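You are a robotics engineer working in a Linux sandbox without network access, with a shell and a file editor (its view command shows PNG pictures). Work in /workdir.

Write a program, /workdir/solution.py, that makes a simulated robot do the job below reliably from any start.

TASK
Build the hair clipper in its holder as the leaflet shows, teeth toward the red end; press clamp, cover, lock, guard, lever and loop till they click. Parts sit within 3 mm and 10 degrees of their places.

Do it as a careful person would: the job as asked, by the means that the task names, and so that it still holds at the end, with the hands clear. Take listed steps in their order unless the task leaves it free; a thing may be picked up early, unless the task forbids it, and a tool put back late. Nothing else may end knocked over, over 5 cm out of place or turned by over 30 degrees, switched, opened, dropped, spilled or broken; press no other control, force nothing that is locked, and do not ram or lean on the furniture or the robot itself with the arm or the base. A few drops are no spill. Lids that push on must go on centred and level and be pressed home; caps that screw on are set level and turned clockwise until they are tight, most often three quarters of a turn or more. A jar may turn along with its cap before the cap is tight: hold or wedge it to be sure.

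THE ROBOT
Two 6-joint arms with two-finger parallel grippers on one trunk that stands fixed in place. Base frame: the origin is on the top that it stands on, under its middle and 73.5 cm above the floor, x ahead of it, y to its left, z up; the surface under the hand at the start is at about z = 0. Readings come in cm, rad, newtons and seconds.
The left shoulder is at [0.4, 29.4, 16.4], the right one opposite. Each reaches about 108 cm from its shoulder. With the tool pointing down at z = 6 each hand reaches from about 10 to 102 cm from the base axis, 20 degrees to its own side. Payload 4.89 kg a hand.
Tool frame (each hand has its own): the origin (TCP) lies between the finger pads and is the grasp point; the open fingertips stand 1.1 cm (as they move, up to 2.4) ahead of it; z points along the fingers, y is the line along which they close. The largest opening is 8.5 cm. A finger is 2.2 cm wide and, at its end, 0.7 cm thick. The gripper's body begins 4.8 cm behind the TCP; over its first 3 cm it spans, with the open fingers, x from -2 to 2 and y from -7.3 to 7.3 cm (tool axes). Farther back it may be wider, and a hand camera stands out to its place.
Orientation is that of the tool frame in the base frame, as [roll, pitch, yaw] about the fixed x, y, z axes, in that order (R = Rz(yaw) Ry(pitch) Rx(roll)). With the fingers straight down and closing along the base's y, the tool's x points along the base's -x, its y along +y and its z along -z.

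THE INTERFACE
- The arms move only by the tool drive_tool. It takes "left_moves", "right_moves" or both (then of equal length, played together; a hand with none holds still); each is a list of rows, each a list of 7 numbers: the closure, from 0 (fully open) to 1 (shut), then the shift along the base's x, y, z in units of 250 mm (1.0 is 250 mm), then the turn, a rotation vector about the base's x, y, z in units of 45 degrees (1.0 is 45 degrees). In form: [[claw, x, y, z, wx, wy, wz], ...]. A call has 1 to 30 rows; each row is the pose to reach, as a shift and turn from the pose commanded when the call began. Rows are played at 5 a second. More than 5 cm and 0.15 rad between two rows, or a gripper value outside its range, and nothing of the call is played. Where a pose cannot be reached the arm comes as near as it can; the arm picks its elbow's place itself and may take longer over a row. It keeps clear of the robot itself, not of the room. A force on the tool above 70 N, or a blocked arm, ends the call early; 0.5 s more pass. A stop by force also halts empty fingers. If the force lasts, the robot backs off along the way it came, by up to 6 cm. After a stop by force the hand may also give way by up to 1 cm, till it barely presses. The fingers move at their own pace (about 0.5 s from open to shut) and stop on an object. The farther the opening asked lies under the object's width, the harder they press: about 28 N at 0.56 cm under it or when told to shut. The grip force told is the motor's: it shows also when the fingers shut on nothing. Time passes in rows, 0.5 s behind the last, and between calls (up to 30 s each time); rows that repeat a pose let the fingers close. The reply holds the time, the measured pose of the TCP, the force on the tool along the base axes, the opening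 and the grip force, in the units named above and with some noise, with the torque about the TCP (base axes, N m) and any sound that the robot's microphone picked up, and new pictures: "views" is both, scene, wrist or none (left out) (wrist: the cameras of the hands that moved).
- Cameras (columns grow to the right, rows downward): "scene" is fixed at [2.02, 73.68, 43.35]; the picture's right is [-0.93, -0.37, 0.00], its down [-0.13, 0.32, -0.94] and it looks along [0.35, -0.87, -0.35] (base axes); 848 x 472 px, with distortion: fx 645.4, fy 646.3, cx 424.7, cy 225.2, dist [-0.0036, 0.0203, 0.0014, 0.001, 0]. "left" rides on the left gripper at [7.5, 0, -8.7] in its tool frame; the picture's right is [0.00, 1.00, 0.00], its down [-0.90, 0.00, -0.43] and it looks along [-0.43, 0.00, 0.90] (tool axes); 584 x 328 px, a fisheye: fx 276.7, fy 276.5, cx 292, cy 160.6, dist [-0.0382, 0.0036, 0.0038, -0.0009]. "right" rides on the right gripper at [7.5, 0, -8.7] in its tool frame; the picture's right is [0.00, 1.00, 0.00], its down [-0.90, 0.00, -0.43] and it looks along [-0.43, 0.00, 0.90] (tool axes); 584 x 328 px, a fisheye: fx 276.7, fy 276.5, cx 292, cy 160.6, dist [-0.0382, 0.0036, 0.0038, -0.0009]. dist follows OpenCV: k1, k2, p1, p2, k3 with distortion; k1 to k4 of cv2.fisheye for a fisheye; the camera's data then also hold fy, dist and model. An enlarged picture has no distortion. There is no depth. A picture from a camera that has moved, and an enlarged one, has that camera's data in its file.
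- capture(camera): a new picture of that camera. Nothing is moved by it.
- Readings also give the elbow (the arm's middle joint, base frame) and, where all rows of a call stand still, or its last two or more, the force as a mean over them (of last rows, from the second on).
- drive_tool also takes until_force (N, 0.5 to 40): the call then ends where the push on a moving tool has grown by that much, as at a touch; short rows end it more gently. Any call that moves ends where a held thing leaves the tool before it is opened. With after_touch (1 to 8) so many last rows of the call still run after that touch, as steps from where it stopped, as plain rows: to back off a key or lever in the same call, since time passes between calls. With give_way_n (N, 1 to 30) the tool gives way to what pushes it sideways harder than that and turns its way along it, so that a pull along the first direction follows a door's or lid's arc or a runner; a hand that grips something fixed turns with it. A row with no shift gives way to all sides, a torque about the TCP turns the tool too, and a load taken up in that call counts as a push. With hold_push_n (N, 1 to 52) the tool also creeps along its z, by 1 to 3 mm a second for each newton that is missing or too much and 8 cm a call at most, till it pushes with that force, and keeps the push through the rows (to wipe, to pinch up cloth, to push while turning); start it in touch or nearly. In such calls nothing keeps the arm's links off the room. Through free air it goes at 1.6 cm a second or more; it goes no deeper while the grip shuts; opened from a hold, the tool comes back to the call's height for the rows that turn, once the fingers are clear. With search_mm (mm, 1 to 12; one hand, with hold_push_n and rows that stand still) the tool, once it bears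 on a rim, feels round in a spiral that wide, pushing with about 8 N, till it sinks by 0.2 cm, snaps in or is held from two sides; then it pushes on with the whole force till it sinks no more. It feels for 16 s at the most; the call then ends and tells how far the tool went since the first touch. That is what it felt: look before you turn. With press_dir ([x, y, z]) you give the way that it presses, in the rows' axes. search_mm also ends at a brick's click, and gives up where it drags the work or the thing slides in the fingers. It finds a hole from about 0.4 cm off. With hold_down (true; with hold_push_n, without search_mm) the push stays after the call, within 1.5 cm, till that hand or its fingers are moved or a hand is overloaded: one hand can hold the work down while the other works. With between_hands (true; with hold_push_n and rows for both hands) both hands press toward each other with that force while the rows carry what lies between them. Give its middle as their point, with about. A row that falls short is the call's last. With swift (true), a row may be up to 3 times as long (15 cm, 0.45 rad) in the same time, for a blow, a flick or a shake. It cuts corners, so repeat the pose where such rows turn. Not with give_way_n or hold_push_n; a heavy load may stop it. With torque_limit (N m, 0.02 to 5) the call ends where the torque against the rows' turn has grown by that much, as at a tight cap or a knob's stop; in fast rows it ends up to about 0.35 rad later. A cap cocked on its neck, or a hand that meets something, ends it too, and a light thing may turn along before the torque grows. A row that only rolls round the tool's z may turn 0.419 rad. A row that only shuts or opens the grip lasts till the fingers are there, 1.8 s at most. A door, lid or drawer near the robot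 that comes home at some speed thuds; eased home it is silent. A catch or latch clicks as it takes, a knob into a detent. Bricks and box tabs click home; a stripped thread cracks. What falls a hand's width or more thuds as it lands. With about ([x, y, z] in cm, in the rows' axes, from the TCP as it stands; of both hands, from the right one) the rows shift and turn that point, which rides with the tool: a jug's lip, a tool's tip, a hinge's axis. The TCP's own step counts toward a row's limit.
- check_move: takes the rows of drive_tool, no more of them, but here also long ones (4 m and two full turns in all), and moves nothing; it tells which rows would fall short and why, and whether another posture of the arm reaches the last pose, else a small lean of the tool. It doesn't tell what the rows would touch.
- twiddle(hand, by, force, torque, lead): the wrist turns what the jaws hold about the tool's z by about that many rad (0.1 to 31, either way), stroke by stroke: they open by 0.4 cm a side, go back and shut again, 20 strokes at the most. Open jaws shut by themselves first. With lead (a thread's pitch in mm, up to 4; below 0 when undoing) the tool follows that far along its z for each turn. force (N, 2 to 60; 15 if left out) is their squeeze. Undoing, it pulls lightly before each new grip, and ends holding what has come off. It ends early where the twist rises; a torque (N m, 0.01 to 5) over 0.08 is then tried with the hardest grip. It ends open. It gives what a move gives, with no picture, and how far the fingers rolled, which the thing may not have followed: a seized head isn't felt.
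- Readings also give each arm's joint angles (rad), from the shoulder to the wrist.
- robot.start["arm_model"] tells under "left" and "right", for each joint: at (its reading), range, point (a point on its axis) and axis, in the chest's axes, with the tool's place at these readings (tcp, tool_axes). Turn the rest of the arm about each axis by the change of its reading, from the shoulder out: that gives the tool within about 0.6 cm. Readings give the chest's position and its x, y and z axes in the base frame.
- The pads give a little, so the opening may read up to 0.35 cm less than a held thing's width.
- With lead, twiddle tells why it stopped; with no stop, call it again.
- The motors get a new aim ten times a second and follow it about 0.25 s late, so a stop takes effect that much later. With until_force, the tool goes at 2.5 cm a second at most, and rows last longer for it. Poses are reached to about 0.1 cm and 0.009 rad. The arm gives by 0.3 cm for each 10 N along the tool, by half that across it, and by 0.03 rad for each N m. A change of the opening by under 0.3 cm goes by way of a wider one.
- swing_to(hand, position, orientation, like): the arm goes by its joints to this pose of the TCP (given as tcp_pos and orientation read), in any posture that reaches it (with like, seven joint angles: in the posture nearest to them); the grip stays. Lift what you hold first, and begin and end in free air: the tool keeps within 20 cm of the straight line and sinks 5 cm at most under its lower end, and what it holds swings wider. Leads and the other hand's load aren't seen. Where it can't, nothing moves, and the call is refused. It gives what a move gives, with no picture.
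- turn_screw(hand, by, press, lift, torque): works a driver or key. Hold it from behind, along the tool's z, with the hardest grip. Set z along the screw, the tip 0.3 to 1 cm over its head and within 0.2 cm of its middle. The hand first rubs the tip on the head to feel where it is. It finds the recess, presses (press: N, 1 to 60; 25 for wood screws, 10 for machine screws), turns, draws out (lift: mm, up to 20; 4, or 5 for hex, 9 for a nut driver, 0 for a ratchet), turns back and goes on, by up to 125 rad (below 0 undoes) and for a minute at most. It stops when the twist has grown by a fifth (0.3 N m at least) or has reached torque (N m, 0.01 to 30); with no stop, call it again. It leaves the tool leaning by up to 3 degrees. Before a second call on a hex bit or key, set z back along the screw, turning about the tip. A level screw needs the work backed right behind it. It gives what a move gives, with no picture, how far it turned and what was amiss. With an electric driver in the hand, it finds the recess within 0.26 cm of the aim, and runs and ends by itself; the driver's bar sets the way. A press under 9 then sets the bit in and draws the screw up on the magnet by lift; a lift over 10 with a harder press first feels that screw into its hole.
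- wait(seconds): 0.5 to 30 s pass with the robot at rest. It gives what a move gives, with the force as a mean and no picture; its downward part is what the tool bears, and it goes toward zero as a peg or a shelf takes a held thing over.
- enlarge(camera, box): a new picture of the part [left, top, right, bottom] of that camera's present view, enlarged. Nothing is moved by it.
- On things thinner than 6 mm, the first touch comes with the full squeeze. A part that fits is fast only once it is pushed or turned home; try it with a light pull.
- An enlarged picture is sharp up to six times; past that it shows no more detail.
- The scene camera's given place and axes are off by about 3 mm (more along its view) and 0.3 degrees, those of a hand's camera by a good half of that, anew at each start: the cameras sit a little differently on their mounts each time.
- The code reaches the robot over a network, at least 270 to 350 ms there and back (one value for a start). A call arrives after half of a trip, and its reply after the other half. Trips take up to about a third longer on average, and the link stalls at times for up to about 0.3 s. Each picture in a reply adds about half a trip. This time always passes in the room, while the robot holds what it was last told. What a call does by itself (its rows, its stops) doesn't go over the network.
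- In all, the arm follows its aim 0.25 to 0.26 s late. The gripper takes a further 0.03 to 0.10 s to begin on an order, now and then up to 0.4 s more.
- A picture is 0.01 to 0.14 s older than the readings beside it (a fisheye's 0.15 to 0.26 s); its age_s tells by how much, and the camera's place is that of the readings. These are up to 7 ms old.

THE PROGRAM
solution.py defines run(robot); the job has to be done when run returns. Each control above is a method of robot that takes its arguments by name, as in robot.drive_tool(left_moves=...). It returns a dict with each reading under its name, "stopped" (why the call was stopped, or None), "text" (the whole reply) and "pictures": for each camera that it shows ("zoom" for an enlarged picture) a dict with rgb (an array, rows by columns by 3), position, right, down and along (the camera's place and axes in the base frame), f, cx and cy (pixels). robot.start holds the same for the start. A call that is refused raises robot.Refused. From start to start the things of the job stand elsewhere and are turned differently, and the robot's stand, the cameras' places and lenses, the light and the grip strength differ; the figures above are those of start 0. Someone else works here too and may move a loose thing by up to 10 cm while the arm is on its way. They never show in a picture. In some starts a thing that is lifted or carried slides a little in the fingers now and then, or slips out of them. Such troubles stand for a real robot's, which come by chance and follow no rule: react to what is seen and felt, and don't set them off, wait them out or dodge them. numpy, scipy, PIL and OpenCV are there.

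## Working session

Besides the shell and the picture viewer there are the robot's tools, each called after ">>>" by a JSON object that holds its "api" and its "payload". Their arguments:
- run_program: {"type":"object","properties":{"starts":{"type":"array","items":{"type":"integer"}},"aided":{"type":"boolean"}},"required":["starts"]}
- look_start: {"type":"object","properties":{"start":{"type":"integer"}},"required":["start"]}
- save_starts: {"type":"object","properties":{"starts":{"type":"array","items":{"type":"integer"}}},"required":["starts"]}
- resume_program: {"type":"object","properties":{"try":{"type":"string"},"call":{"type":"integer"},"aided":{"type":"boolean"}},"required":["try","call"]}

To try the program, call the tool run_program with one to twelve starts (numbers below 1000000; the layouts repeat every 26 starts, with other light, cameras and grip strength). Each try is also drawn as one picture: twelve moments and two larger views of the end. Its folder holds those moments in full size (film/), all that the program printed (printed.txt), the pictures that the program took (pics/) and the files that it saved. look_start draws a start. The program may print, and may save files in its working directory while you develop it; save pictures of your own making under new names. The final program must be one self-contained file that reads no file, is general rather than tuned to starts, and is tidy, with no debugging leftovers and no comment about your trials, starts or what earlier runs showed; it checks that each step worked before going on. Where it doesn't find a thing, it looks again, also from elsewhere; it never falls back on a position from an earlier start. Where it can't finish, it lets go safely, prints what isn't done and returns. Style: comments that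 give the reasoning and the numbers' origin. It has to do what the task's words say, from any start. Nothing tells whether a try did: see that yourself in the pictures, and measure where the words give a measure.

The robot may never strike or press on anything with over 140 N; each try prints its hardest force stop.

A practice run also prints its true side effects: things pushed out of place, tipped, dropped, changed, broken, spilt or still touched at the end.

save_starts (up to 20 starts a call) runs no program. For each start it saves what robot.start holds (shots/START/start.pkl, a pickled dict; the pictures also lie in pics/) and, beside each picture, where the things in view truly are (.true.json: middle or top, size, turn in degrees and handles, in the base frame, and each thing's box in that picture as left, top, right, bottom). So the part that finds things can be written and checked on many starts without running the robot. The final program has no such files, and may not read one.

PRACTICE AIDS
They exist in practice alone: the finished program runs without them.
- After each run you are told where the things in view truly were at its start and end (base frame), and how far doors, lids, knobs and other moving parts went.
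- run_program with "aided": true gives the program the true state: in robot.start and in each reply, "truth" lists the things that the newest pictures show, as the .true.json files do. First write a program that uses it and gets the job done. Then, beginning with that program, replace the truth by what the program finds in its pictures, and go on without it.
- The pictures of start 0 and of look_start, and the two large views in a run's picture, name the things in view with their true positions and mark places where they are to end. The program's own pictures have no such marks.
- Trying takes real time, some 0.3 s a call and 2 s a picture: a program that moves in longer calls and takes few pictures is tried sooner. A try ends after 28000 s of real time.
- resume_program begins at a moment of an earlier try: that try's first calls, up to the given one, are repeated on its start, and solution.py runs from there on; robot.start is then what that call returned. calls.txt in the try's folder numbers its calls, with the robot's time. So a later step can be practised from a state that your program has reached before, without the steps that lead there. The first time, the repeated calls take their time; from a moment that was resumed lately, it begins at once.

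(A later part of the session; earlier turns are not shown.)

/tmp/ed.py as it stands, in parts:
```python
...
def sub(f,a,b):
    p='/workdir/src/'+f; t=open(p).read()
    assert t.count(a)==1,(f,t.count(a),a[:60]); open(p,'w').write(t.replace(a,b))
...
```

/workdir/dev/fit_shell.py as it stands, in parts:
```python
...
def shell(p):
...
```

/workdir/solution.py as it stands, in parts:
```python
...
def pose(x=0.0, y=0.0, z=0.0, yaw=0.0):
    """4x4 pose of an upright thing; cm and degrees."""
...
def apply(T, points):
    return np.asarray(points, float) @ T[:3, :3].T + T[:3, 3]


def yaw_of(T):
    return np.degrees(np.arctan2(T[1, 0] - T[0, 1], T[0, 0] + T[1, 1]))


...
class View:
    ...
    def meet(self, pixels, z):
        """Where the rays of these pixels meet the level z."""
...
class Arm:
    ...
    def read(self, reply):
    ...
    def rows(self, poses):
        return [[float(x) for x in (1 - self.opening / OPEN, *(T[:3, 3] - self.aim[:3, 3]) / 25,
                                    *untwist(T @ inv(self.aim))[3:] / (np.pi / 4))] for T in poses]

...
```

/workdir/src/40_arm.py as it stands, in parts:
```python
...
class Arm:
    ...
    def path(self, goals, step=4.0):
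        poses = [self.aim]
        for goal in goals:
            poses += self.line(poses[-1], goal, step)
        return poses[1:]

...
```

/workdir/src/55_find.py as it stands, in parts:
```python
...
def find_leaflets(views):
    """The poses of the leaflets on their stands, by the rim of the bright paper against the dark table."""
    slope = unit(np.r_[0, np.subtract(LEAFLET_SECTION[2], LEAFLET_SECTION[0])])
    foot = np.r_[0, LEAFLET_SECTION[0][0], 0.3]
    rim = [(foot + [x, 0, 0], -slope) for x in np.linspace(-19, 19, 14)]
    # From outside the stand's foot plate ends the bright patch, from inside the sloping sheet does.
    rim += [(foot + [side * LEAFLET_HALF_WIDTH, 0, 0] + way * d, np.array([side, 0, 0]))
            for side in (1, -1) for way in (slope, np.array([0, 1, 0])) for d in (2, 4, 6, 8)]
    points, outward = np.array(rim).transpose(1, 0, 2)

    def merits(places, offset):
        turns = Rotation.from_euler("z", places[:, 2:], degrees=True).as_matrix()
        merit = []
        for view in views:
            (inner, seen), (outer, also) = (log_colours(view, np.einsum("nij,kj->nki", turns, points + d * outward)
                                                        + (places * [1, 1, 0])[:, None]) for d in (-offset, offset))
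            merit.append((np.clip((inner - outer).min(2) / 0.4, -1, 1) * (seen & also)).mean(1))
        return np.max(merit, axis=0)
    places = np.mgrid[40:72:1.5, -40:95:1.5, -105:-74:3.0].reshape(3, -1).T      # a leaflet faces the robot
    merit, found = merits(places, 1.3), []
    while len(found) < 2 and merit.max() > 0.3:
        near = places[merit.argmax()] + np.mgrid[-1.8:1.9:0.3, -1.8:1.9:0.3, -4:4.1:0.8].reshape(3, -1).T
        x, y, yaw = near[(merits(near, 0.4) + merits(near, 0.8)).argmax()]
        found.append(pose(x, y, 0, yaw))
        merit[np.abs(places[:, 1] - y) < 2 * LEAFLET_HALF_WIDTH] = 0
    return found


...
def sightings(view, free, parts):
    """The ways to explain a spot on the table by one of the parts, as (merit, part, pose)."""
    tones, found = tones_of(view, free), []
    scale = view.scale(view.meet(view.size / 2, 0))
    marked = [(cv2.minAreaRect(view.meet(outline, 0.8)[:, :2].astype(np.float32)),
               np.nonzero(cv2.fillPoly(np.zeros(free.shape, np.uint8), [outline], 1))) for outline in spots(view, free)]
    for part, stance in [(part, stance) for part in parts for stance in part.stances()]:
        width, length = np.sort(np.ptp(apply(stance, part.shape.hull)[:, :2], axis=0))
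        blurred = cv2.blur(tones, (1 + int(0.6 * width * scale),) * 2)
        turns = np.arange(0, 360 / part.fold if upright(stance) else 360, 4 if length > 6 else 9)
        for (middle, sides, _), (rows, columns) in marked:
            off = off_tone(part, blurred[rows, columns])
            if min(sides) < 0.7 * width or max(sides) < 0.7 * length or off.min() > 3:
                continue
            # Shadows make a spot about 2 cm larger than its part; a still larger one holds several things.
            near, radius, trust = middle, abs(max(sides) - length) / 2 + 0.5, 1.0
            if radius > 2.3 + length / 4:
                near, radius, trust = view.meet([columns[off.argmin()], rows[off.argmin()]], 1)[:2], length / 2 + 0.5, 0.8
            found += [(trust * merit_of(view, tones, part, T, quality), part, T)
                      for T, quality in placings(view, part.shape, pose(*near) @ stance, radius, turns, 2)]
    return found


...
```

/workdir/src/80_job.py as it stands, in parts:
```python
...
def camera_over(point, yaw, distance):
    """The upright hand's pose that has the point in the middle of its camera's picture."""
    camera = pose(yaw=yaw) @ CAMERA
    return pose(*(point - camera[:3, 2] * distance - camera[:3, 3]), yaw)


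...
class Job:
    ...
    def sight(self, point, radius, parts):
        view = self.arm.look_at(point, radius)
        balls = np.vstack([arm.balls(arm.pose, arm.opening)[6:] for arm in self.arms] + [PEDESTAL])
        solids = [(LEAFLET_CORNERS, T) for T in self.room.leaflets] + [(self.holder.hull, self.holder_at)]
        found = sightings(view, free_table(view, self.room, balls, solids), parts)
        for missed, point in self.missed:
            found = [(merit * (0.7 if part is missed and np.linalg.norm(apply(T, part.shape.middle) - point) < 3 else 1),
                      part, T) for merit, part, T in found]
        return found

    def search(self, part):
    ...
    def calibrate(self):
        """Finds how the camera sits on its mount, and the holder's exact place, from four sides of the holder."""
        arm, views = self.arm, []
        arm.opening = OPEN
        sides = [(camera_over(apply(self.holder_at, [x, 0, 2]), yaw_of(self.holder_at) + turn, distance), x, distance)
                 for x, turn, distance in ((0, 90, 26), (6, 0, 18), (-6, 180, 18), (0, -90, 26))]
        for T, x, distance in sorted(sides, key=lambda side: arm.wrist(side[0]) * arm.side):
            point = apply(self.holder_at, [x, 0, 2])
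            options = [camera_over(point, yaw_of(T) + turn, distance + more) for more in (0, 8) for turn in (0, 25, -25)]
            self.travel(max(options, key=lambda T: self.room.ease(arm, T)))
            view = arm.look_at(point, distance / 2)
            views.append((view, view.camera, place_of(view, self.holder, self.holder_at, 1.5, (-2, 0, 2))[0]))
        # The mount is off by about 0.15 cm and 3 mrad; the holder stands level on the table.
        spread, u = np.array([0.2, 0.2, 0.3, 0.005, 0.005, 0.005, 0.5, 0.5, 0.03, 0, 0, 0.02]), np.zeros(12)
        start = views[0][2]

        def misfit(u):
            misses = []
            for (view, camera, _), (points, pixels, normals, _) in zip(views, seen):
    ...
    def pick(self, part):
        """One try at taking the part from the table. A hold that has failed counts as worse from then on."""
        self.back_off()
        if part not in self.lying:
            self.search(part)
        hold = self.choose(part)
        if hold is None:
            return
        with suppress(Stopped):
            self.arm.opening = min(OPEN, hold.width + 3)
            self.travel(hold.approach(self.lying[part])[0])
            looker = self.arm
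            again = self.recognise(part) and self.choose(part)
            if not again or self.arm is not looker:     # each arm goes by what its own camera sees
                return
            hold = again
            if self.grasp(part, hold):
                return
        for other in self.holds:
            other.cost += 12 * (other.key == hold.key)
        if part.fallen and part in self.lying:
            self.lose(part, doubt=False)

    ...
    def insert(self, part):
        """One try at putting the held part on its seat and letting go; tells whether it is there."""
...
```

```bash
sleep 240; cat /tmp/bash_jobs.1000/4c7b875aa419/stdout | awk '{print}' | sed -e 's/([^)]*)//g' | cut -c1-150 | sed -n '1,12p;34,60p'
```

```text
016_start27    0.1 -0.5   1  |   0.1 -0.5   1  |   0.1 -0.5   1  |   0.1 -0.5   1  |   0.1 -0.5   1  |   0.1 -0.5   1  0.82
016_start28   -0.1 -0.1   0  |  -0.1 -0.1   0  |  -0.1 -0.4   0  |  -0.4 -0.1  -1  |  -0.4 -0.1  -1  |  -0.4 -0.1   0  0.78
016_start30    0.3 -0.5   0  |   0.3 -0.5   0  |   0.6 -0.2   0  |  -0.3  0.1  -0  |  -0.3  0.1  -0  |  -0.3  0.1  -0  0.83
016_start31    0.0 -0.5   1  |   0.0 -0.5   1  |   0.0 -0.5   1  |  -0.6  0.4  -1  |  -0.6  0.4  -1  |  -0.3  0.1   0  0.75
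016_start33    0.2 -0.3   0  |   0.2 -0.3   0  |   0.5 -0.3   0  |   0.2 -0.3   0  |   0.2 -0.3   0  |   0.2 -0.3   0  0.75
016_start36    0.3 -0.4   1  |   0.3 -0.4   1  |   0.6 -0.1   2  |   0.3 -0.4   1  |   0.3 -0.4   1  |   0.6 -0.1   2  0.78
016_start39    0.2 -0.5   0  |   0.2 -0.5   0  |   0.2 -0.8   0  |  -0.1 -0.2  -0  |  -0.1 -0.2  -0  |  -0.1 -0.2  -0  0.67
016_start40   -0.1 -0.2   0  |  -0.1 -0.2   0  |   0.2 -0.2   0  |  -0.1 -0.2   0  |  -0.1 -0.2   0  |  -0.1 -0.2   0  0.73
016_start44   -0.1 -0.7   0  |  -0.1 -0.7   0  |  -0.1 -0.7   0  |  -0.1 -0.7   0  |  -0.1 -0.7   0  |  -0.1 -0.4   0  0.66
016_start49    0.1 -0.1   1  |   0.1 -0.1   1  |   0.1 -0.1   1  |  -0.5 -0.4  -0  |  -0.5 -0.4  -0  |  -0.5 -0.4  -0  0.74
016_start50    0.3 -0.4   0  |   0.3 -0.4   0  |   0.6 -0.4   1  |   0.0  0.5   1  |   0.0  0.5   1  |   0.0  0.5   1  0.73
016_start51   -0.1 -0.2   1  |  -0.1 -0.2   1  |   0.2 -0.2   1  |  -0.1 -0.2   1  |  -0.1 -0.2   1  |  -0.4  0.4  -0  0.74
025_start18   -0.7 -0.4   0  |  -0.7 -0.4   0  |  -0.4 -0.1   0  |  -0.4 -0.4  -0  |  -0.4 -0.4  -0  |  -0.4 -0.4  -0  0.76
025_start22    0.1 -0.3   1  |   0.1 -0.3   1  |   0.4  0.0   1  |  -0.2  0.0  -1  |  -0.2  0.0  -1  |  -0.2  0.0   0  0.70
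025_start23   -0.2 -0.1   1  |  -0.2 -0.1   1  |  -0.2 -0.1  -0  |  -0.5 -0.1  -0  |  -0.5 -0.1  -0  |  -0.2 -0.1  -0  0.71
025_start24   -0.3 -0.7   2  |  -0.3 -0.7   2  |  -0.3 -0.4   1  |  -0.6  0.5   0  |  -0.6  0.5   0  |  -0.6  0.5   0  0.87
025_start25   -0.4  0.1   1  |  -0.4  0.1   1  |  -0.1  0.1   1  |  -0.7 -0.2  -0  |  -0.7 -0.2  -0  |  -0.4 -0.2  -0  0.73
025_start5    -0.3 -0.2   1  |  -0.3 -0.2   1  |   0.0  0.1   1  |  -0.6 -0.2   0  |  -0.6 -0.2   0  |  -0.3 -0.5   0  0.82
025_start6     0.3  0.1   1  |   0.3  0.1   1  |   0.3  0.1   1  |   0.0 -0.2   0  |   0.0 -0.2   0  |   0.0  0.1   0  0.84
027_start0    -0.2  0.1   1  |  -0.2  0.1   1  |  -0.2  0.1   1  |  -0.2 -0.2   0  |  -0.2 -0.2   0  |  -0.2 -0.2   0  0.65
027_start3    -0.4  0.0   0  |  -0.4  0.0   0  |  -0.4  0.0  -0  |  -0.4 -0.3  -0  |  -0.4 -0.3  -0  |  -0.1 -0.6  -0  0.71
028_start0    -0.2  0.4   1  |  -0.2  0.4   1  |  -0.2  0.4   1  |  -0.2  0.1  -1  |  -0.2  0.1  -1  |   0.1 -0.2   0  0.64
028_start3    -0.4  0.0   0  |  -0.4  0.0   0  |  -0.1  0.0   0  |  -0.4 -0.6  -0  |  -0.4 -0.6  -0  |  -0.4 -0.3  -0  0.73
030_start10   -0.6 -0.1   0  |  -0.6 -0.1   0  |  -0.6 -0.1   0  |  -0.3 -0.1   0  |  -0.3 -0.1   0  |  -0.3 -0.1   0  0.81
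030_start11   -0.4 -0.3   0  |  -0.4 -0.3   0  |  -0.4 -0.3   0  |  -0.1  0.3  -0  |  -0.1  0.3  -0  |  -0.1  0.3  -0  0.69
030_start12    0.1 -0.3   0  |   0.1 -0.3   0  |   0.1 -0.3   0  |  -0.2 -0.0   0  |  -0.2 -0.0   0  |   0.1 -0.0  -1  0.83
030_start14    5.0 -0.2  -0  |  -0.1 -0.5  -0  |  -0.1 -0.5  -0  |   4.4  0.4   2  |  -0.4 -0.2  -0  |  -0.1 -0.2   0  0.67
030_start15   -0.4 -0.6   0  |  -0.4 -0.6   0  |  -0.4 -0.6   0  |  -0.1  0.3  -0  |  -0.1  0.3  -0  |  -0.1  0.0   1  0.78
030_start18   -0.4 -0.4   0  |  -0.4 -0.4   0  |  -0.1 -0.4   1  |  -0.4 -0.4  -0  |  -0.4 -0.4  -0  |  -0.4 -0.4  -0  0.76
030_start2    -0.4 -0.2   1  |  -0.4 -0.2   1  |  -0.4 -0.2   0  |  -0.4 -0.5  -1  |  -0.4 -0.5  -1  |  -0.4 -0.5   0  0.82
030_start7    -0.4 -0.6   0  |  -0.4 -0.6   0  |  -0.4 -0.3   0  |  -0.4  0.3  -0  |  -0.4  0.3  -0  |  -0.4  0.0  -0  0.84
```

```bash
cd /workdir && cat > /tmp/e.py <<'E'
import sys; sys.path.insert(0,'dev')
from ed import *
sub('src/55_find.py',"""        near = places[merit.argmax()] + np.mgrid[-1.8:1.9:0.3, -1.8:1.9:0.3, -4:4.1:0.8].reshape(3, -1).T
""","""        # On the coarse grid, the lowest row of printed pictures, 5 cm further on, can pass for the rim.
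        near = places[merit.argmax()] + np.mgrid[-6:1.9:0.3, -1.8:1.9:0.3, -4:4.1:0.8].reshape(3, -1).T
""")
sub('src/80_job.py',"""            other.cost += 12 * (other.key == hold.key)
""","""            other.cost += 12 * (other.key == hold.key) + 5 * (other.direct and hold.direct)
""")
E
cat dev/ed.py; python3 /tmp/e.py; cat src/20_models.py src/25_parts.py
```

```text
import re
def sub(f,a,b):
    p='/workdir/src/'+f; t=open(p).read()
    assert t.count(a)==1,(f,t.count(a),a[:60]); open(p,'w').write(t.replace(a,b))
def block(f,start,end,new):
    """replace from start marker up to (not including) end marker"""
    p='/workdir/src/'+f; t=open(p).read()
    assert t.count(start)==1,(f,t.count(start),start); i=t.index(start); j=len(t) if end is None else t.index(end,i+len(start))
    open(p,'w').write(t[:i]+new+t[j:])
# ---------------------------------------------------------------- the things
# All sizes were measured on the things themselves, in enlarged pictures from several sides.

# Half of the line where shell and cover meet, outside and inside, and half of the head; (x, y).
RIM = np.array([(-7.06, 0), (-7.01, .91), (-6.77, 1.42), (-6.23, 1.77), (-5.51, 2.0), (-4.5, 2.11), (-3, 2.24),
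                (-1.5, 2.27), (0, 2.27), (1, 2.26), (2, 2.18), (3.5, 2.1), (4.5, 2.15), (5.2, 2.2), (5.71, 2.13),
                (5.89, 1.85), (5.87, 0)])
RIM_INSIDE = np.array([(-6.74, 0), (-6.72, .81), (-6.53, 1.22), (-6.08, 1.5), (-5.46, 1.7), (-4.5, 1.8), (-3, 1.93),
                       (-1.5, 1.97), (0, 1.97), (1, 1.96), (2, 1.88), (3.5, 1.79), (4.5, 1.85), (5.2, 1.88),
                       (5.51, 1.76), (5.64, 1.3), (5.66, 0)])
HEAD = np.array([(5.85, 1.62), (5.96, 2.03), (6.38, 2.23), (7, 2.25), (7.71, 2.21), (8.26, 2.09), (8.59, 1.69),
                 (8.64, 1.0)])
# The shell's ribs as (x0, x1, y0, y1, top); one with y0 > 0 has a twin on the other side.
RIBS = [(-6.34, -6.1, -.7, .7, 1.0), (-3.74, -2.15, 1.35, 1.59, 1.0), (-1.2, -.95, -.8, .8, 1.2),
        (-.29, 0, -.5, .5, .71), (.36, 1.05, .65, .84, .71), (1.3, 1.59, -.5, .5, .71), (2.04, 2.29, -.79, .79, .91),
        (2.95, 4.54, 1.24, 1.65, 1.0), (5.2, 5.44, .7, 1.3, .91), (-5.04, -4.65, 1.56, 1.72, 2.0),
        (5.15, 5.54, 1.66, 1.82, 2.0)]


def mirrored(half):
    return np.vstack([half * [1, -1], half[::-1]])


def holder_shape():
    s = Shape(0.3)
    s.box(-11.48, 11.48, -4.48, 4.48, 0, 1.175, 0.09)
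    s.box(-9.18, 8.36, -2.97, 2.97, 1.1, 2.975, 0.09, edges="top side")
    s.box(7.48, 8.28, -1.57, 1.57, 2.9, 3.86, 0.04, edges="top side")
    s.box(-9.08, -8.38, -1.15, 1.15, 2.9, 3.64, 0.04, edges="top side")
    for side in (1, -1):
        for x in (5.6, -2.8):
            s.box(x - 0.67, x + 0.67, side * 2.36, side * 2.95, 2.9, 3.87, 0.04, edges="top side")
        for x in (10.4, -10.4):
            s.rod(x, side * 3.3, 0.4, 1.15, 1.35, 0.02, edges="top")
    return s.finish()


def shell_shape():
    s = Shape(0.15)
    for side in (1, -1):
        outer, inner = RIM * [1, side], RIM_INSIDE * [1, side]
        for line in (outer, inner):
            s.mark(np.c_[line, np.full(len(line), 1.61)], closed=False)
        corners = [0, 1, 3, 5, 8, 11, 13, 15, 16]
        for i, j in zip(corners, corners[1:]):
            s.prism(np.array([outer[i], inner[i], inner[j], outer[j]])[::side], 0.1, 1.57, edges="")
        s.rod(-0.15, side * 1.15, 0.275, 0.4, 1.47, 0.02, edges="top side")
        s.rod(-0.15, side * 1.15, 0.148, 1.47, 2.04, 0.1, creases=False, edges="top side")
        s.rod(7.05, side * 1.1, 0.195, 1.6, 3.49, 0.18, creases=False, edges="top side")
    s.prism(mirrored(HEAD), 0.1, 1.61, 0.05, smooth=True, edges="top")
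    s.box(-6.5, 6, -1.8, 1.8, 0, 0.3, edges="")
    for x0, x1, y0, y1, top in RIBS:
        for side in (1, -1)[:1 + (y0 > 0)]:
            s.box(x0, x1, side * y0, side * y1, 0.35, top, 0.04, edges="top")
    for x0, x1, y0, y1 in ((-8.63, -6.9, -0.67, 0.67), (3.78, 5.12, -3.68, -2.0)):     # the tabs for loop and lever
        s.box(x0, x1, y0, y1, 0.82, 1.21, 0.1, creases=False)
        s.mark([(x0 + 0.1, y0 + 0.1, 1.21), (x1 - 0.1, y0 + 0.1, 1.21), (x1 - 0.1, y1 - 0.1, 1.21),
                (x0 + 0.1, y1 - 0.1, 1.21)])
    s.spacing = 0.06    # their pins are what matters
    for x, y in ((-8.0, 0), (4.45, -3.05)):
        s.rod(x, y, 0.195, 1.21, 1.94, 0.18, creases=False, edges="top side")
    return s.finish()


def cover_shape():
    s = Shape(0.15)
    rim = mirrored(RIM[1:-1])
    levels = [(0, 1, 0, 0), (.97, .98, .02, .02), (1.36, .955, .19, .22), (1.69, .87, .53, .46), (1.96, .4, 1.0, .75)]
    s.loft([np.c_[np.interp(rim[:, 0], [-7.2, -4.5, 4.5, 6.1], [tail - 7.2, 0.3 * tail - 4.5, 4.5, 6.1 - front]),
                  rim[:, 1] * width, np.full(len(rim), z)] for z, width, tail, front in levels])
    # Its outline is dark on dark, so the label and the straight strokes of the maker's name count too.
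    marks = [[(-3.75, -.9), (2.25, -.9), (2.25, .9), (-3.75, .9)],
             [(-3.27, .69), (-2.99, -.11), (-2.8, -.11), (-2.52, .69), (-2.69, .69), (-2.9, .04), (-3.09, .69)]]
    marks += [[(x, -.11), (x + .17, -.11), (x + .17, .69), (x, .69)] for x in (-2.45, -1.68, -.98, -.15, .7, 1.0, 1.54)]
    marks += [[(x, y), (x + .45, y), (x + .45, y + .14), (x, y + .14)]
              for x, y in ((-2.28, -.11), (-2.28, .23), (-2.28, .55), (-1.51, -.11))]
    for outline in marks:
        s.mark(np.c_[outline, np.full(len(outline), 1.99)])
    s.prism(mirrored(np.array([(-6.85, .85), (-6.1, 1.6), (-4.5, 1.95), (5.7, 1.95)])), 0.05, 1.3, edges="")
    s.box(-6.1, 5.3, -1.5, 1.5, 1.3, 1.75, edges="")
    return s.finish()


def slider_shape():
    s = Shape(0.07)
    s.box(-0.6, 0.6, -0.6, 0.6, 0, 1.0, 0.1)
    s.rod(0, 0, 0.3, 0.95, 1.82, 0.15, edges="top side")
    return s.finish()


def board_shape():
    s = Shape(0.1)
    s.box(-1.3, 1.3, -1.6, 1.6, 0, 0.16, 0.01, edges="top")
    s.hole(0, 0, 0.38, 0.16)
    for side in (1, -1):
        s.hole(-0.8, side * 1.15, 0.206, 0.16)
    s.box(0.51, 1.24, -1.08, 0.29, 0.16, 1.06, 0.02)
    s.rod(0.885, 0.9, 0.3, 0.16, 0.97, 0.03, edges="top side")
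    for x, y in ((-0.95, 0), (-0.95, 0.4), (-0.95, -0.4), (-0.05, 1.02), (-0.05, -1.02)):
        s.box(x - 0.15, x + 0.15, y - 0.08, y + 0.08, 0.16, 0.22, edges="top", solid=False)
    return s.finish()


def motor_shape():
    s = Shape(0.1)
    section = mirrored(np.array([(0, .79), (.44, 1.12), (.9, 1.19), (1.36, 1.12), (1.8, .79)]))
    s.prism(section, -0.91, 1.39, 0.02, smooth=True, frame=ALONG_X)
    s.prism(section, -1.39, -0.91, 0.02, smooth=True, frame=ALONG_X, edges="side foot")
    s.rod(0.88, 0, 0.4, 1.49, 1.79, 0.02, frame=ALONG_X)
    return s.finish()


def battery_shape():
    s = Shape(0.12)
    s.box(-2.39, 2.39, -1.3, 1.3, 0, 1.9, 0.45, creases=False)
    s.box(1.8, 2.4, -0.74, 0.74, 0.5, 1.92, 0.05)
    return s.finish()


def clamp_shape():
    s = Shape(0.1)
    s.box(-0.6, 0.6, -1.575, 1.575, 1.28, 1.62, 0.09)
    for side in (1, -1):
        s.box(-0.6, 0.6, side * 1.26, side * 1.575, 0, 1.35, 0.09, edges="side foot")
    return s.finish()


def pinned_shape(x0, x1, half_width, height, teeth=0.0):
    """The block and the two plates: a slab with a hole for each of the head's pins."""
    s = Shape(0.1)
    s.box(x0, x1, -half_width, half_width, 0, height, 0.02, edges="top" if teeth else "top side foot")
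    for side in (1, -1):
        s.hole(0, side * 1.1, 0.255, height)
        s.hole(0, side * 1.1, 0.255, 0, DOWN)
    if teeth:
        s.box(x1, x1 + teeth, 0.05 - half_width, half_width - 0.05, 0, height - 0.08, edges="")
    return s.finish()


def lock_shape():
    s = Shape(0.1)
    s.box(-0.7, 0.7, -1.7, 1.7, 0, 0.98, 0.1)
    for side in (1, -1):    # the seam between its two halves
        s.mark([(side * 0.69, -1.6, 0.5), (side * 0.69, 1.6, 0.5)], (side, 0, 0), closed=False)
        s.mark([(-0.6, side * 1.69, 0.5), (0.6, side * 1.69, 0.5)], (0, side, 0), closed=False)
        s.hole(0, side * 1.1, 0.25, 0, DOWN)
    return s.finish()


def guard_shape():
    s = Shape(0.1)
    s.box(-1.79, -0.49, -2.64, 2.64, 0.8, 1.1, 0.06, edges="top side")
    s.mark([(-1.76, -2.32, 0.8), (-0.49, -2.32, 0.8), (-0.49, 2.32, 0.8), (-1.76, 2.32, 0.8)], DOWN)
    for side in (1, -1):
        s.box(-1.79, 0.2, side * 2.32, side * 2.64, 0, 1.0, 0.06, edges="side foot")
    fin = [(0.55, 0.6), (0.55, 0.05), (1.1, 0.05), (1.72, 0.61), (0.92, 1.68), (-0.48, 1.71), (-1.65, 1.2)]
    for side in (1, -1):
        s.mark([(x, side * 2.63, z) for x, z in fin], (0, side, 0), closed=False)
    s.spacing = 0.45    # else the many long edges of the fins outvote the few that run across
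    for y in 0.51 * np.arange(-5, 6):
        s.prism(fin[2:] + [(-1.65, 0.9)], y - 0.08, y + 0.08, frame=ALONG_Y, edges="")
        for (x0, z0), (x1, z1) in zip(fin[1:], fin[2:]):
            s.mark([(x0, y - 0.08, z0), (x1, y - 0.08, z1), (x1, y + 0.08, z1), (x0, y + 0.08, z0)],
                   unit(np.array([z1 - z0, 0, x0 - x1])))
    return s.finish()


def lever_shape():
    s = Shape(0.1)
    s.rod(0, 0, 0.596, 0, 0.86, 0.09)
    s.hole(0, 0, 0.235, 0.86)
    s.hole(0, 0, 0.235, 0, DOWN)
    s.box(-3.3, -0.4, -0.39, 0.195, 0, 0.84, 0.1)
    s.box(-3.4, -2.71, -0.77, 0.2, 0, 1.05, 0.15)
    return s.finish()


def loop_shape():
    s = Shape(0.1)
    for x, outside, inside in ((0, 0.585, 0.234), (-1.435, 0.99, 0.64)):
        s.rod(x, 0, outside, 0, 0.89, 0.08)
        s.hole(x, 0, inside, 0.89)
        s.hole(x, 0, inside, 0, DOWN)
    return s.finish()


SHELL_IN_HOLDER = pose(-1.26, 0, 3.0)
REST_HEIGHT = 1.4       # the thin parts lie on a ribbed rest


class Part:
    """A part and how it is handled.

    seat: its place in the shell. grip: where the fingertips end on it, and
    what they span there. cross: the same for a second grip, to move it out of a tight spot.
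    entry: how far over its seat it first meets anything. drop: how far over its seat it is let go, where the
    fingertips would meet the rim first. fold: in how many turns it looks the same. on_tab: its pin stands on a
    tab beside the shell, where a few newtons tip the clipper. rolls: by how many quarter turns it can have tumbled
    and be told from upright, and be stood up again.
    """

    def __init__(self, name, shape, seat, grip, cross, entry, drop=0.0, fold=1, clicks=False, on_rest=False,
                 on_tab=False, rolls=0):
        self.name, self.shape, self.seat, self.grip, self.cross = name, shape, seat, grip, cross
        self.entry, self.drop, self.fold, self.clicks, self.on_rest = entry, drop, fold, clicks, on_rest
        self.on_tab, self.rolls = on_tab, rolls
        self.low, self.high = shape.hull.min(0), shape.hull.max(0)
        self.box = self.low + (self.high - self.low) * np.array(list(np.ndindex(5, 2, 2))) / [4, 1, 1]
        self.fallen = False     # once it has, it may lie any way up
        self.taken_from = []

    def stances(self):
        standing = self.shape.stance(pose())
        stances = [standing, pose(z=REST_HEIGHT) @ standing] if self.on_rest else [standing]
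        if self.fallen and self.rolls:
            stances += [T for T in self.shape.tumbled() if self.rolls == 2 or T[2, 2] > -0.7]
        return stances


def leaflet_steps():
    """The parts in the leaflet's order."""
    return [
        # Between the holder's side stops and clear of the lever's tab.
        Part("shell", shell_shape(), pose(), (pose(1.2, 0, 0.55), 4.5), (pose(-2, 0, 0.3), 4.5), 0.9),
        # The fingers stand ahead of the board's posts and over the ribs.
        Part("slider", slider_shape(), pose(0.65, 0, 0.38), (pose(0.75, 0, 0.62), 1.2), (pose(0, 0, 0.2), 1.2), 0.35,
             fold=4, rolls=1),
        # Held by its two tall components: it is too thin to be pinched off a table.
        Part("board", board_shape(), pose(0.65, 0, 1.47), (pose(0.7, 0.06, 0.3), 2.28), (pose(0.875, -0.4, 0.3, 90), 0.73),
             0.75, on_rest=True),
        Part("motor", motor_shape(), pose(3.75, 0, 0.38), (pose(0, 0, 1.0), 2.38), (pose(0.2, 0, 0.3, 90), 3.18), 0.7,
             drop=0.23, rolls=1),
        Part("battery", battery_shape(), pose(-3.65, 0, 0.38), (pose(0.3, 0, 1.05), 2.6), (pose(0, 0, 0.3, 90), 4.8),
             0.9, drop=0.2, rolls=2),
        Part("clamp", clamp_shape(), pose(3.75, 0, 1.0), (pose(0, 0, 0.85), 3.15), (pose(0, 0, 0.5, 90), 1.2), 1.2,
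             fold=2, clicks=True, rolls=2),
        Part("cover", cover_shape(), pose(0, 0, 1.6), (pose(-0.5, 0, 0.3), 4.55), (pose(-2, 0, 0.2), 4.55), 1.0,
             clicks=True),
        Part("block", pinned_shape(-0.9, 1.6, 1.7, 0.9), pose(7.05, 0, 1.6), (pose(0.35, 0, 0.2), 3.4),
             (pose(0.35, 0, 0.15, 90), 2.5), 1.9, rolls=1),
        Part("gold plate", pinned_shape(-0.8, 2.3, 2.0, 0.24, 0.5), pose(7.05, 0, 2.5), (pose(0.6, 0, -0.2), 4.0),
             (pose(1.0, 0, -0.12, 90), 3.6), 1.0, on_rest=True),
        Part("steel plate", pinned_shape(-1.0, 2.7, 2.3, 0.3, 0.5), pose(7.05, 0, 2.75), (pose(0.7, 0, -0.2), 4.6),
             (pose(1.1, 0, -0.12, 90), 4.2), 0.75, on_rest=True),
        Part("lock", lock_shape(), pose(7.05, 0, 3.05), (pose(0.25, 0, 0.25), 3.4), (pose(0, 0, 0.15, 90), 1.4), 0.45,
             fold=2, clicks=True, rolls=2),
        Part("guard", guard_shape(), pose(9.74, 0, 2.43), (pose(-0.6, 0, 0.15), 5.28), (pose(0, 0, 0.2, 90), 3.5), 0.65,
             clicks=True, rolls=2),
        # Held by its ends and at the fingers' very edge, so that they pass the ribs on the cover's side.
        Part("lever", lever_shape(), pose(4.45, -3.05, 1.21), (pose(-1.4, -0.75, 0.2, 90), 4.0),
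             (pose(-1.6, -0.1, 0.15), 0.6), 0.75, clicks=True, on_tab=True, rolls=2),
        # Held by the large ring: beside the small one the fingers would meet the shell.
        Part("loop", loop_shape(), pose(-8.0, 0, 1.21), (pose(-1.435, 0, 0.15), 1.98), (pose(-0.92, 0, 0.15, 90), 3.0),
             0.75, clicks=True, on_tab=True, rolls=1),
    ]


def hand_shape(width):
    """The fingers and their links, as far as they hide things from the hand's camera."""
    s, tip = Shape(1.0), -tip_depth(width)
    for side in (1, -1):
        s.box(-1.2, 1.2, side * (width / 2 - 0.02), side * (width / 2 + 0.85), tip - 0.05, tip + 4)
        s.box(-0.9, 0.9, side * width / 2, side * (width / 2 + 1.5), tip + 1.2, tip + 4, edges="")
        s.box(-2.0, 2.0, side * (width / 2 - 0.1), side * (width / 2 + 3.6), tip + 3.6, 8, edges="")
    s.box(-2.0, 2.0, -7, 7, 4.6, 8, edges="")
    return s.finish()

Traceback (most recent call last):
  File "/tmp/e.py", line 3, in <module>
    sub('src/55_find.py',"""        near = places[merit.argmax()] + np.mgrid[-1.8:1.9:0.3, -1.8:1.9:0.3, -4:4.1:0.8].reshape(3, -1).T
    ~~~^^^^^^^^^^^^^^^^^^^^^^^^^^^^^^^^^^^^^^^^^^^^^^^^^^^^^^^^^^^^^^^^^^^^^^^^^^^^^^^^^^^^^^^^^^^^^^^^^^^^^^^^^^^^^^^^^^^^^^^^^^^^^^
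  File "/workdir/dev/ed.py", line 3, in sub
    p='/workdir/src/'+f; t=open(p).read()
                           ~~~~^^^
FileNotFoundError: [Errno 2] No such file or directory: '/workdir/src/src/55_find.py'
```

```bash
cd /workdir && cat src/30_vision.py; cat mk; cat dev/exp7.py; awk 'length>120{print FILENAME": "FNR": "length}' src/*.py; python3 -m pyflakes --version 2>&1 | head -1
```

```text
# ---------------------------------------------------------------- seeing

class View:
    """A picture, the pose of its camera (x right, y down, z along), and the (shape, pose) pairs that hide things."""

    def __init__(self, picture, camera, hiders=()):
        self.rgb = np.ascontiguousarray(picture["rgb"])
        self.camera, self.hiders = camera, list(hiders)
        self.size = np.array(self.rgb.shape[1::-1])
        self.focal = np.array([picture["f"], picture.get("fy", picture["f"])], float)
        self.centre = np.array([picture["cx"], picture["cy"]], float)
        self.fisheye = np.array(picture["dist"][:4], float) if picture.get("model") == "fisheye" else None
        self.smooth = cv2.GaussianBlur(self.rgb.astype(np.float32), (0, 0), 0.9)

    def project(self, points):
        P = (np.asarray(points, float) - self.camera[:3, 3]) @ self.camera[:3, :3]
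        if self.fisheye is None:
            return self.centre + self.focal * P[..., :2] / np.maximum(P[..., 2:], 1e-3)
        radius = np.linalg.norm(P[..., :2], axis=-1, keepdims=True) + 1e-12
        angle = np.arctan2(radius, P[..., 2:])
        return self.centre + self.focal * P[..., :2] / radius * self.bent(angle)

    def bent(self, angle):
        return angle * np.polyval(np.r_[self.fisheye[::-1], 1], angle ** 2)

    def meet(self, pixels, z):
        """Where the rays of these pixels meet the level z."""
        q = (np.asarray(pixels, float) - self.centre) / self.focal
        if self.fisheye is not None:
            radius = np.linalg.norm(q, axis=-1, keepdims=True) + 1e-12
            angles = np.linspace(0, 1.45, 200)
            q = q / radius * np.tan(np.interp(radius, self.bent(angles), angles))
        ray = np.concatenate([q, np.ones_like(q[..., :1])], -1) @ self.camera[:3, :3].T
        return self.camera[:3, 3] + ray * (z - self.camera[2, 3]) / ray[..., 2:]

    def scale(self, point):
        """Pixels per cm at this point."""
        return np.linalg.norm(self.project(point + 0.01 * self.camera[:3, 1]) - self.project(point)) * 100

    def inside(self, pixels, margin=3):
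        return ((pixels >= margin) & (pixels < self.size - margin - 1)).all(-1)

    def sample(self, pixels):
        Q = np.asarray(pixels, np.float32)
        return cv2.remap(self.smooth, Q[..., 0], Q[..., 1], cv2.INTER_LINEAR, borderMode=cv2.BORDER_REPLICATE)

    def edges_of(self, shape, T, hiders=()):
        """The shape's edge points in sight (own frame), their pixels, and the edges' normals in the picture."""
        eye = apply(inv(T), self.camera[:3, 3])
        points, facing = shape.facing(eye)
        seen = np.flatnonzero(facing)
        seen = seen[~shape.hides(points[seen], eye)]
        for other, place in self.hiders + list(hiders):
            back = inv(place)
            seen = seen[~other.hides(apply(back @ T, points[seen]), apply(back, self.camera[:3, 3]))]
        pixels = self.project(apply(T, points[seen]))
        along = self.project(apply(T, points[seen] + 0.01 * shape.tangents[seen])) - pixels
        return points[seen], pixels, unit(np.c_[-along[:, 1], along[:, 0]])

    def nearest_edges(self, pixels, normals, reach):
        """For each pixel: how far along its normal the likeliest edge lies, and how clear that is (0 to 1)."""
        steps = np.arange(-np.ceil(reach) - 1, np.ceil(reach) + 1.01, 0.5)
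        line = pixels[:, None] + normals[:, None] * steps[:, None]
        along = np.c_[normals[:, 1], -normals[:, 0]][:, None]
        before, middle, after = (self.sample(line + d * along) for d in (-1.5, 0, 1.5))
        profile = (before + middle + after) / 3
        across = np.linalg.norm(profile[:, 2:] - profile[:, :-2], axis=2)
        # A true edge changes across the line and not along it.
        clear = np.maximum(0, across - 0.5 * np.linalg.norm(after - before, axis=2)[:, 1:-1])[:, 1:-1]
        peak = (across[:, 1:-1] >= across[:, :-2]) & (across[:, 1:-1] > across[:, 2:])
        merit = peak * clear ** 0.7 * np.exp(-(steps[2:-2] / reach) ** 2)
        rows, best = np.arange(len(pixels)), merit.argmax(1)
        a, b, c = (across[rows, best + k] for k in range(3))
        offset = steps[best + 2] + 0.25 * np.clip((a - c) / np.minimum(a - 2 * b + c, -1e-6), -1, 1)
        strength = (clear * peak)[rows, best] ** 2
        return offset, strength / (strength + FAINT ** 2)


FAINT = 4.0         # grey levels per pixel: an edge this faint counts half; the cameras' grain stays under it
EDGE_ERROR = 0.06   # cm: what one edge point is worth, given that its neighbours share the model's error


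def matches(view, shape, T, reach, hiders=()):
    """Edge points (own frame), where the picture has them, their normals and weights; reach in cm."""
    points, pixels, normals = view.edges_of(shape, T, hiders)
    keep = view.inside(pixels)
    points, pixels, normals = points[keep], pixels[keep], normals[keep]
    if not len(points):
        return points, pixels, normals, np.zeros(0)
    offset, weight = view.nearest_edges(pixels, normals, max(2.0, reach * view.scale(apply(T, points.mean(0)))))
    return points, pixels + normals * offset[:, None], normals, weight


def settle(misfit, weight, v, spread, tolerance):
    """Robust Gauss-Newton steps on misfit(v) (cm), with v held near zero by its spread."""
    free = np.flatnonzero(spread)
    for _ in range(4):
        r = misfit(v)
        J = np.array([(misfit(v + 1e-4 * np.eye(len(v))[k]) - r) / 1e-4 for k in free]).T
        w = weight / (1 + (r / tolerance) ** 2) / EDGE_ERROR ** 2
        v = v.copy()
        v[free] -= np.linalg.solve(J.T @ (J * w[:, None]) + np.diag(spread[free] ** -2.0),
                                   J.T @ (w * r) + v[free] / spread[free] ** 2)
    return v


def fit(view, shape, start, spread, hiders=(), about=None, reaches=(0.2, 0.12, 0.07, 0.05)):
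    """Lays the shape's edges on the picture's. spread: how far it may shift (cm) and turn (rad) in the frame
    about. Gives the pose and the share of the edges that were found there."""
    about = start if about is None else about
    spread, rest, v = np.array(spread, float), inv(about) @ start, np.zeros(6)
    for reach in reaches:
        T = about @ twist(v) @ rest
        points, pixels, normals, weight = matches(view, shape, T, reach, hiders)
        if len(points) < 8:
            return start, 0.0
        scale = view.scale(apply(T, points.mean(0)))

        def misfit(u):
            return ((view.project(apply(about @ twist(u) @ rest, points)) - pixels) * normals).sum(1) / scale
        v = settle(misfit, weight, v, spread, max(0.3 * reach, 0.6 / scale))
    return about @ twist(v) @ rest, float(np.mean(weight * np.exp(-(misfit(v) / max(0.035, 1 / scale)) ** 2)))


def scan(view, shape, poses, radius, grain, keep):
    """Tries each pose at every level shift up to radius, in steps of grain (cm); gives the best (merit, pose)."""
    middle = apply(poses[0], shape.middle)
    scale = view.scale(middle)
    shrink = min(1.0, 1 / (grain * scale))
    span, half = int(np.ceil(radius * scale * shrink)), int((radius + 1.3 * shape.reach) * scale * shrink) + 4
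    small = cv2.resize(view.rgb, None, fx=shrink, fy=shrink, interpolation=cv2.INTER_AREA)
    origin = np.round(view.project(middle) * shrink) - half
    small = cv2.warpAffine(small, np.c_[np.eye(2), -origin], (2 * half + 1,) * 2, borderMode=cv2.BORDER_REPLICATE)
    gy, gx = np.gradient(cv2.GaussianBlur(small.astype(np.float32), (0, 0), 0.6), axis=(0, 1))
    xx, xy, yy = (gx * gx).sum(2), (gx * gy).sum(2), (gy * gy).sum(2)
    # For twelve ways: how much more the colour changes that way than at right angles to it.
    maps = np.array([(xx - yy) * np.cos(a) + 2 * xy * np.sin(a) for a in np.arange(12) * np.pi / 6], np.float32)
    maps = np.maximum(maps / (xx + yy + (1.5 * FAINT) ** 2), -0.2)
    in_picture = view.inside((np.dstack(np.indices(xx.shape)[::-1]) + origin) / shrink, 0)
    windows = np.lib.stride_tricks.sliding_window_view(maps * in_picture, (2 * span + 1,) * 2, (1, 2))
    found = []
    for T in poses:
        _, pixels, normals = view.edges_of(shape, T)
        if len(pixels) < 8:
            continue
        every = 1 + len(pixels) // 250
        corner = np.round((pixels[::every] + 0.5) * shrink - 0.5 - origin).astype(int) - span
        corner = np.clip(corner, 0, 2 * (half - span))
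        way = np.round(np.arctan2(normals[::every, 1], normals[::every, 0]) * 12 / np.pi).astype(int) % 12
        merit = windows[way, corner[:, 1], corner[:, 0]].mean(0)
        # Shadows, highlights and evenly spaced teeth give side peaks, and the true one need not be the highest.
        peaks = np.argwhere(merit == cv2.dilate(merit, np.ones((5, 5))))
        middle = apply(T, shape.middle)
        for peak in peaks[np.argsort(-merit[tuple(peaks.T)])[:3]]:
            shift = view.meet(view.project(middle) + (peak[::-1] - span) / shrink, middle[2]) - middle
            found.append((float(merit[tuple(peak)]), pose(*shift) @ T))
    best = []
    for merit, T in sorted(found, key=lambda f: -f[0]):
        if len(best) < keep and all(apart(shape, T, other) > 3.5 * grain for _, other in best):
            best.append((merit, T))
    return best


def apart(shape, A, B):
    """How far the shape's farthest point moves between two poses."""
    return np.linalg.norm(apply(A, shape.hull) - apply(B, shape.hull), axis=1).max()


def turned(shape, T, turns):
    """The shape at T turned about the vertical through its middle, by each of the turns."""
    pivot = shape.pivot(T)
    return [pivot @ pose(yaw=turn) @ inv(pivot) @ T for turn in turns]


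def placings(view, shape, near, radius, turns, keep):
    """The shape's best fits in the stance of the pose near, within radius of it and turned by one of the turns."""
    pixel = 1 / view.scale(apply(near, shape.middle))
    grain, fits = max(0.06, shape.reach / 30, radius / 40, pixel), []
    for _, T in scan(view, shape, turned(shape, near, turns), radius, grain, keep):
        if grain > max(0.1, pixel):
            T = (scan(view, shape, turned(shape, T, np.arange(-3, 3.1, 0.75)), 2 * grain, 0.08, 1) or [(0, T)])[0][1]
        fits.append(fit(view, shape, T, [0.3, 0.3, 0, 0, 0, 0.1], about=shape.pivot(T)))
    return fits


def place_of(view, shape, near, radius, turns):
    return max(placings(view, shape, near, radius, turns, 5), key=lambda f: f[1], default=(near, 0.0))


def imprint(view, shape, T):
    """The shape's clear edges just as this enlarged picture has them. That holds from this viewpoint only, but it
    is free of the model's errors, which would else pass for a slide of the part in the fingers."""
    points, pixels, normals, weight = matches(view, shape, T, 0.06)
    clear, camera = weight > 0.7, inv(T) @ view.camera
    depth = apply(inv(camera), points[clear])[:, 2:]
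    copy = Shape(shape.spacing)
    copy.points = apply(camera, np.c_[(pixels[clear] - view.centre) / view.focal * depth, depth])
    copy.tangents = normals[clear, ::-1] * [1, -1] @ camera[:3, :2].T
    copy.n1 = copy.n2 = unit(camera[:3, 3] - copy.points)
    copy.radius, copy.kind = np.zeros(len(depth)), np.full(len(depth), MARK)
    return copy
#!/bin/bash
# mk hooks aid exp1 : builds solution.py from the sources and these dev files
cd /workdir; cat src/*.py > solution.py; for f in "$@"; do if [ -f dev/$f.py ]; then cat dev/$f.py; else echo "$f"; fi >> solution.py; done; python3 -m py_compile solution.py; rm -rf __pycache__

def get_direct(self,part):
    self.holds=holds_of(part,self.arms)
    for _ in range(16):
        try:
            if self.hold is None: self.pick(part)
            elif not self.hold.direct: self.move_aside()
            else: return True
        except Slipped:
            print('  REAL SLIP'); self.hold,part.fallen=None,True; self.lost_at[part]=self.arm.pose[:2,3]
        except Stopped: pass
    return False
def xrun(self):
    rng=np.random.default_rng(int(abs(self.arms[0].pose[0,3])*1000)+D.get('seed',0)); P={p.name:p for p in self.parts}
    self.survey()
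    for name in D['drop']:
        part=P[name]; D['part']=name; print('==',name,'t %.0f call %d'%(D['t'],D['calls']))
        try:
            if self.hold is None and not get_direct(self,part): print('  RESULT',name,'no first grip'); continue
            part.taken_from=[np.zeros(3)]
            boxes=self.boxes_around(part); best=None
            for x in range(22,44,2):
                for y in range(-24,25,2):
                    g=min(min(gap_to_box(np.array([[x,y,0.5,0.]]),*b) for b in boxes),9)-.02*np.hypot(x-self.arm.pose[0,3],y-self.arm.pose[1,3])
                    if best is None or g>best[0]: best=(g,x,y)
            for _ in range(300):
                lean=np.radians(rng.choice(D.get('leans',[50,65,80])))*(np.array([0,1,0]) if rng.random()<.55 else np.array([rng.choice([-1,1]),0,0]))
                goal=pose(best[1],best[2],11,rng.uniform(-180,180))@twist(np.r_[0,0,0,lean])
                if self.room.clearance(self.arm,goal,OPEN).min()>1 and self.arm.can_reach(*self.room.route(self.arm,goal)): break
            else: goal=pose(best[1],best[2],11,yaw_of(self.arm.pose))
            with suppress(Slipped): self.travel(goal)
            self.arm.fingers(OPEN); self.hold=None; part.fallen=True; self.lost_at[part]=self.arm.pose[:2,3]
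            print('  DROPPED at',goal[:2,3],np.degrees(lean).round(),'t %.0f call %d'%(D['t'],D['calls']))
            ok=get_direct(self,part); t=D['truth'].get(NAMES[name])
            if ok:
                T=self.arm.pose@self.hold.held; print('  RESULT',name,'tilt',t['tilt'],'yaw err %.0f'%wrap(yaw_of(T)-t['yaw'],360/part.fold),'pos err',(apply(T,part.shape.middle)-t['centre']).round(1),'t %.0f'%D['t'])
                self.arm.fingers(self.hold.opening); self.lying[part]=T; self.hold=None
            else: print('  RESULT',name,'FAILED',t['centre'],t['tilt'])
        except (Failed,Stopped) as e:
            print('  RESULT',name,'FAILED',e,D['truth'].get(NAMES[name]))
        if self.hold is not None:
            with suppress(Failed,Stopped): self.move_aside()
    flush()
_run=xrun
src/25_parts.py: 43: 123
src/55_find.py: 134: 122
src/80_job.py: 98: 121
src/80_job.py: 131: 121
python3.13: No module named pyflakes
```

```bash
cd /workdir && sed -i "s#'src/#'#" /tmp/e.py && cat >> /tmp/e.py <<'E'
sub('25_parts.py',"""(pose(0.7, 0.06, 0.3), 2.28), (pose(0.875, -0.4, 0.3, 90), 0.73),
             0.75, on_rest=True),""","""(pose(0.7, 0.06, 0.3), 2.28),
             (pose(0.875, -0.4, 0.3, 90), 0.73), 0.75, on_rest=True),""")
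sub('55_find.py',"""                near, radius, trust = view.meet([columns[off.argmin()], rows[off.argmin()]], 1)[:2], length / 2 + 0.5, 0.8
""","""                likeliest = columns[off.argmin()], rows[off.argmin()]
                near, radius, trust = view.meet(likeliest, 1)[:2], length / 2 + 0.5, 0.8
""")
sub('80_job.py',"""        for missed, point in self.missed:
            found = [(merit * (0.7 if part is missed and np.linalg.norm(apply(T, part.shape.middle) - point) < 3 else 1),
                      part, T) for merit, part, T in found]
        return found
""","""
        def doubts(part, T):
            return sum(part is missed and np.linalg.norm(apply(T, part.shape.middle) - point) < 3
                       for missed, point in self.missed)
        return [(merit * 0.7 ** doubts(part, T), part, T) for merit, part, T in found]
""")
sub('80_job.py',"""            options = [camera_over(point, yaw_of(T) + turn, distance + more) for more in (0, 8) for turn in (0, 25, -25)]
""","""            options = [camera_over(point, yaw_of(T) + turn, distance + more)
                       for more in (0, 8) for turn in (0, 25, -25)]
""")
sub('25_parts.py',"""    seat: its place in the shell. grip: where the fingertips end on it, and
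    what they span there. cross: the same for a second grip, to move it out of a tight spot.
    entry: how far over its seat it first meets anything. drop: how far over its seat it is let go, where the
    fingertips would meet the rim first. fold: in how many turns it looks the same. on_tab: its pin stands on a
    tab beside the shell, where a few newtons tip the clipper. rolls: by how many quarter turns it can have tumbled
    and be told from upright, and be stood up again.
""","""    seat: its place in the shell.
    grip: where the fingertips end on it, and what they span there.
    cross: the same for a second grip, to move it out of a tight spot.
    entry: how far over its seat it first meets anything.
    drop: how far over its seat it is let go, where the fingertips would meet the rim first.
    fold: in how many turns it looks the same.
    on_tab: its pin stands on a tab beside the shell, where a few newtons tip the clipper.
    rolls: by how many quarter turns it can have tumbled and be told from upright, and be stood up again.
""")
E
python3 /tmp/e.py; awk 'length>120{print FILENAME": "FNR": "length}' src/*.py; ./mk; cat > dev/unused.py <<'E'
import ast,collections,re
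t=open('/workdir/solution.py').read(); tree=ast.parse(t)
use=collections.Counter(); defs=set()
for n in ast.walk(tree):
    if isinstance(n,ast.Name):
        (use.update([n.id]) if isinstance(n.ctx,ast.Load) else defs.add(n.id))
    elif isinstance(n,ast.Attribute):
        (use.update([n.attr]) if isinstance(n.ctx,ast.Load) else defs.add(n.attr))
    elif isinstance(n,(ast.FunctionDef,ast.ClassDef)): defs.add(n.name)
    elif isinstance(n,ast.arg): defs.add(n.arg)
print([d for d in defs if not use[d]])
E
python3 dev/unused.py; grep -n -B3 -A1 "^# -----" solution.py | head -80; cat dev/dl; grep -n "print" solution.py
```

```text
['_', '__init__']
12-from scipy.spatial.transform import Rotation
13-
14-
15:# ---------------------------------------------------------------- poses
16-
--
64-    return v / (np.linalg.norm(v, axis=-1, keepdims=True) + 1e-12)
65-
66-
67:# ---------------------------------------------------------------- shapes
68-
--
209-ALONG_Y = [(1, 0, 0), (0, 0, 1), (0, -1, 0)]    # outline in (x, z), drawn out along -y
210-
211-
212:# ---------------------------------------------------------------- the things
213-# All sizes were measured on the things themselves, in enlarged pictures from several sides.
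--
479-    return s.finish()
480-
481-
482:# ---------------------------------------------------------------- seeing
483-
--
680-    copy.n1 = copy.n2 = unit(camera[:3, 3] - copy.points)
681-    copy.radius, copy.kind = np.zeros(len(depth)), np.full(len(depth), MARK)
682-    return copy
683:# ---------------------------------------------------------------- one arm
684-
--
874-        middle = np.clip(whole.project(point), half, whole.size - half)
875-        box = [int(x) for x in np.r_[middle - half, middle + half]]
876-        return self.view_of(self.robot.enlarge(camera=self.name, box=box)["pictures"]["zoom"])
877:# ---------------------------------------------------------------- keeping clear
878-
--
975-                if passable(way, np.minimum(enough, at_ends - less)):
976-                    return way[1:]
977-        raise Stopped(f"the {arm.name} hand has no free way")
978:# ---------------------------------------------------------------- finding things on the table
979-
--
1156-        return (colours[:, 0] - colours[:, 2]) @ ~battery.shape.hides(contact, apply(inv(U), view.camera[:3, 3]))
1157-    flips = [(1, 1, 1), (-1, -1, 1)] + [(1, -1, -1), (-1, 1, -1)] * battery.fallen
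1158-    return max((T @ middle @ np.diag([*flip, 1.0]) @ inv(middle) for flip in flips), key=goldness)
1159:# ---------------------------------------------------------------- choosing a hold
1160-
--
1260-            if cost < least:
1261-                best, least = hold, cost
1262-    return best
1263:# ---------------------------------------------------------------- the job
1264-
#!/bin/bash
# dl run : drop-test log from each drop on
awk '/^== /{p=0; print} /DROPPED|REAL|RESULT/{p=1} p' runs/$1/log.txt | grep -v "TOUCH\|touch" | sed 's/  */ /g; s/\(grasp .* w [0-9.]*\) \[.*/\1/; s/hand would fall short/WFS/; s/the arm would meet//; s/; no clear.*//; s/; another.*//' | awk '!(/choose/ && $0==last){print} /choose/{last=$0}' | cut -c1-${2:-150}
671:def imprint(view, shape, T):
1016:        # On the coarse grid, the lowest row of printed pictures, 5 cm further on, can pass for the rim.
1197:        self.held = self.imprint = None     # once taken: the part's pose in the hand, and how it looks there
1509:        hold.held, hold.imprint = inv(arm.pose) @ T, imprint(view, shape, T)
1544:            T, quality = fit(view, hold.imprint, about @ move @ inv(about) @ hand @ held, spread, about=about @ move)
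1743:            print(f"Stopped: {trouble}. Not built in:", ", ".join(part.name for part in self.parts[len(self.built):]))
```

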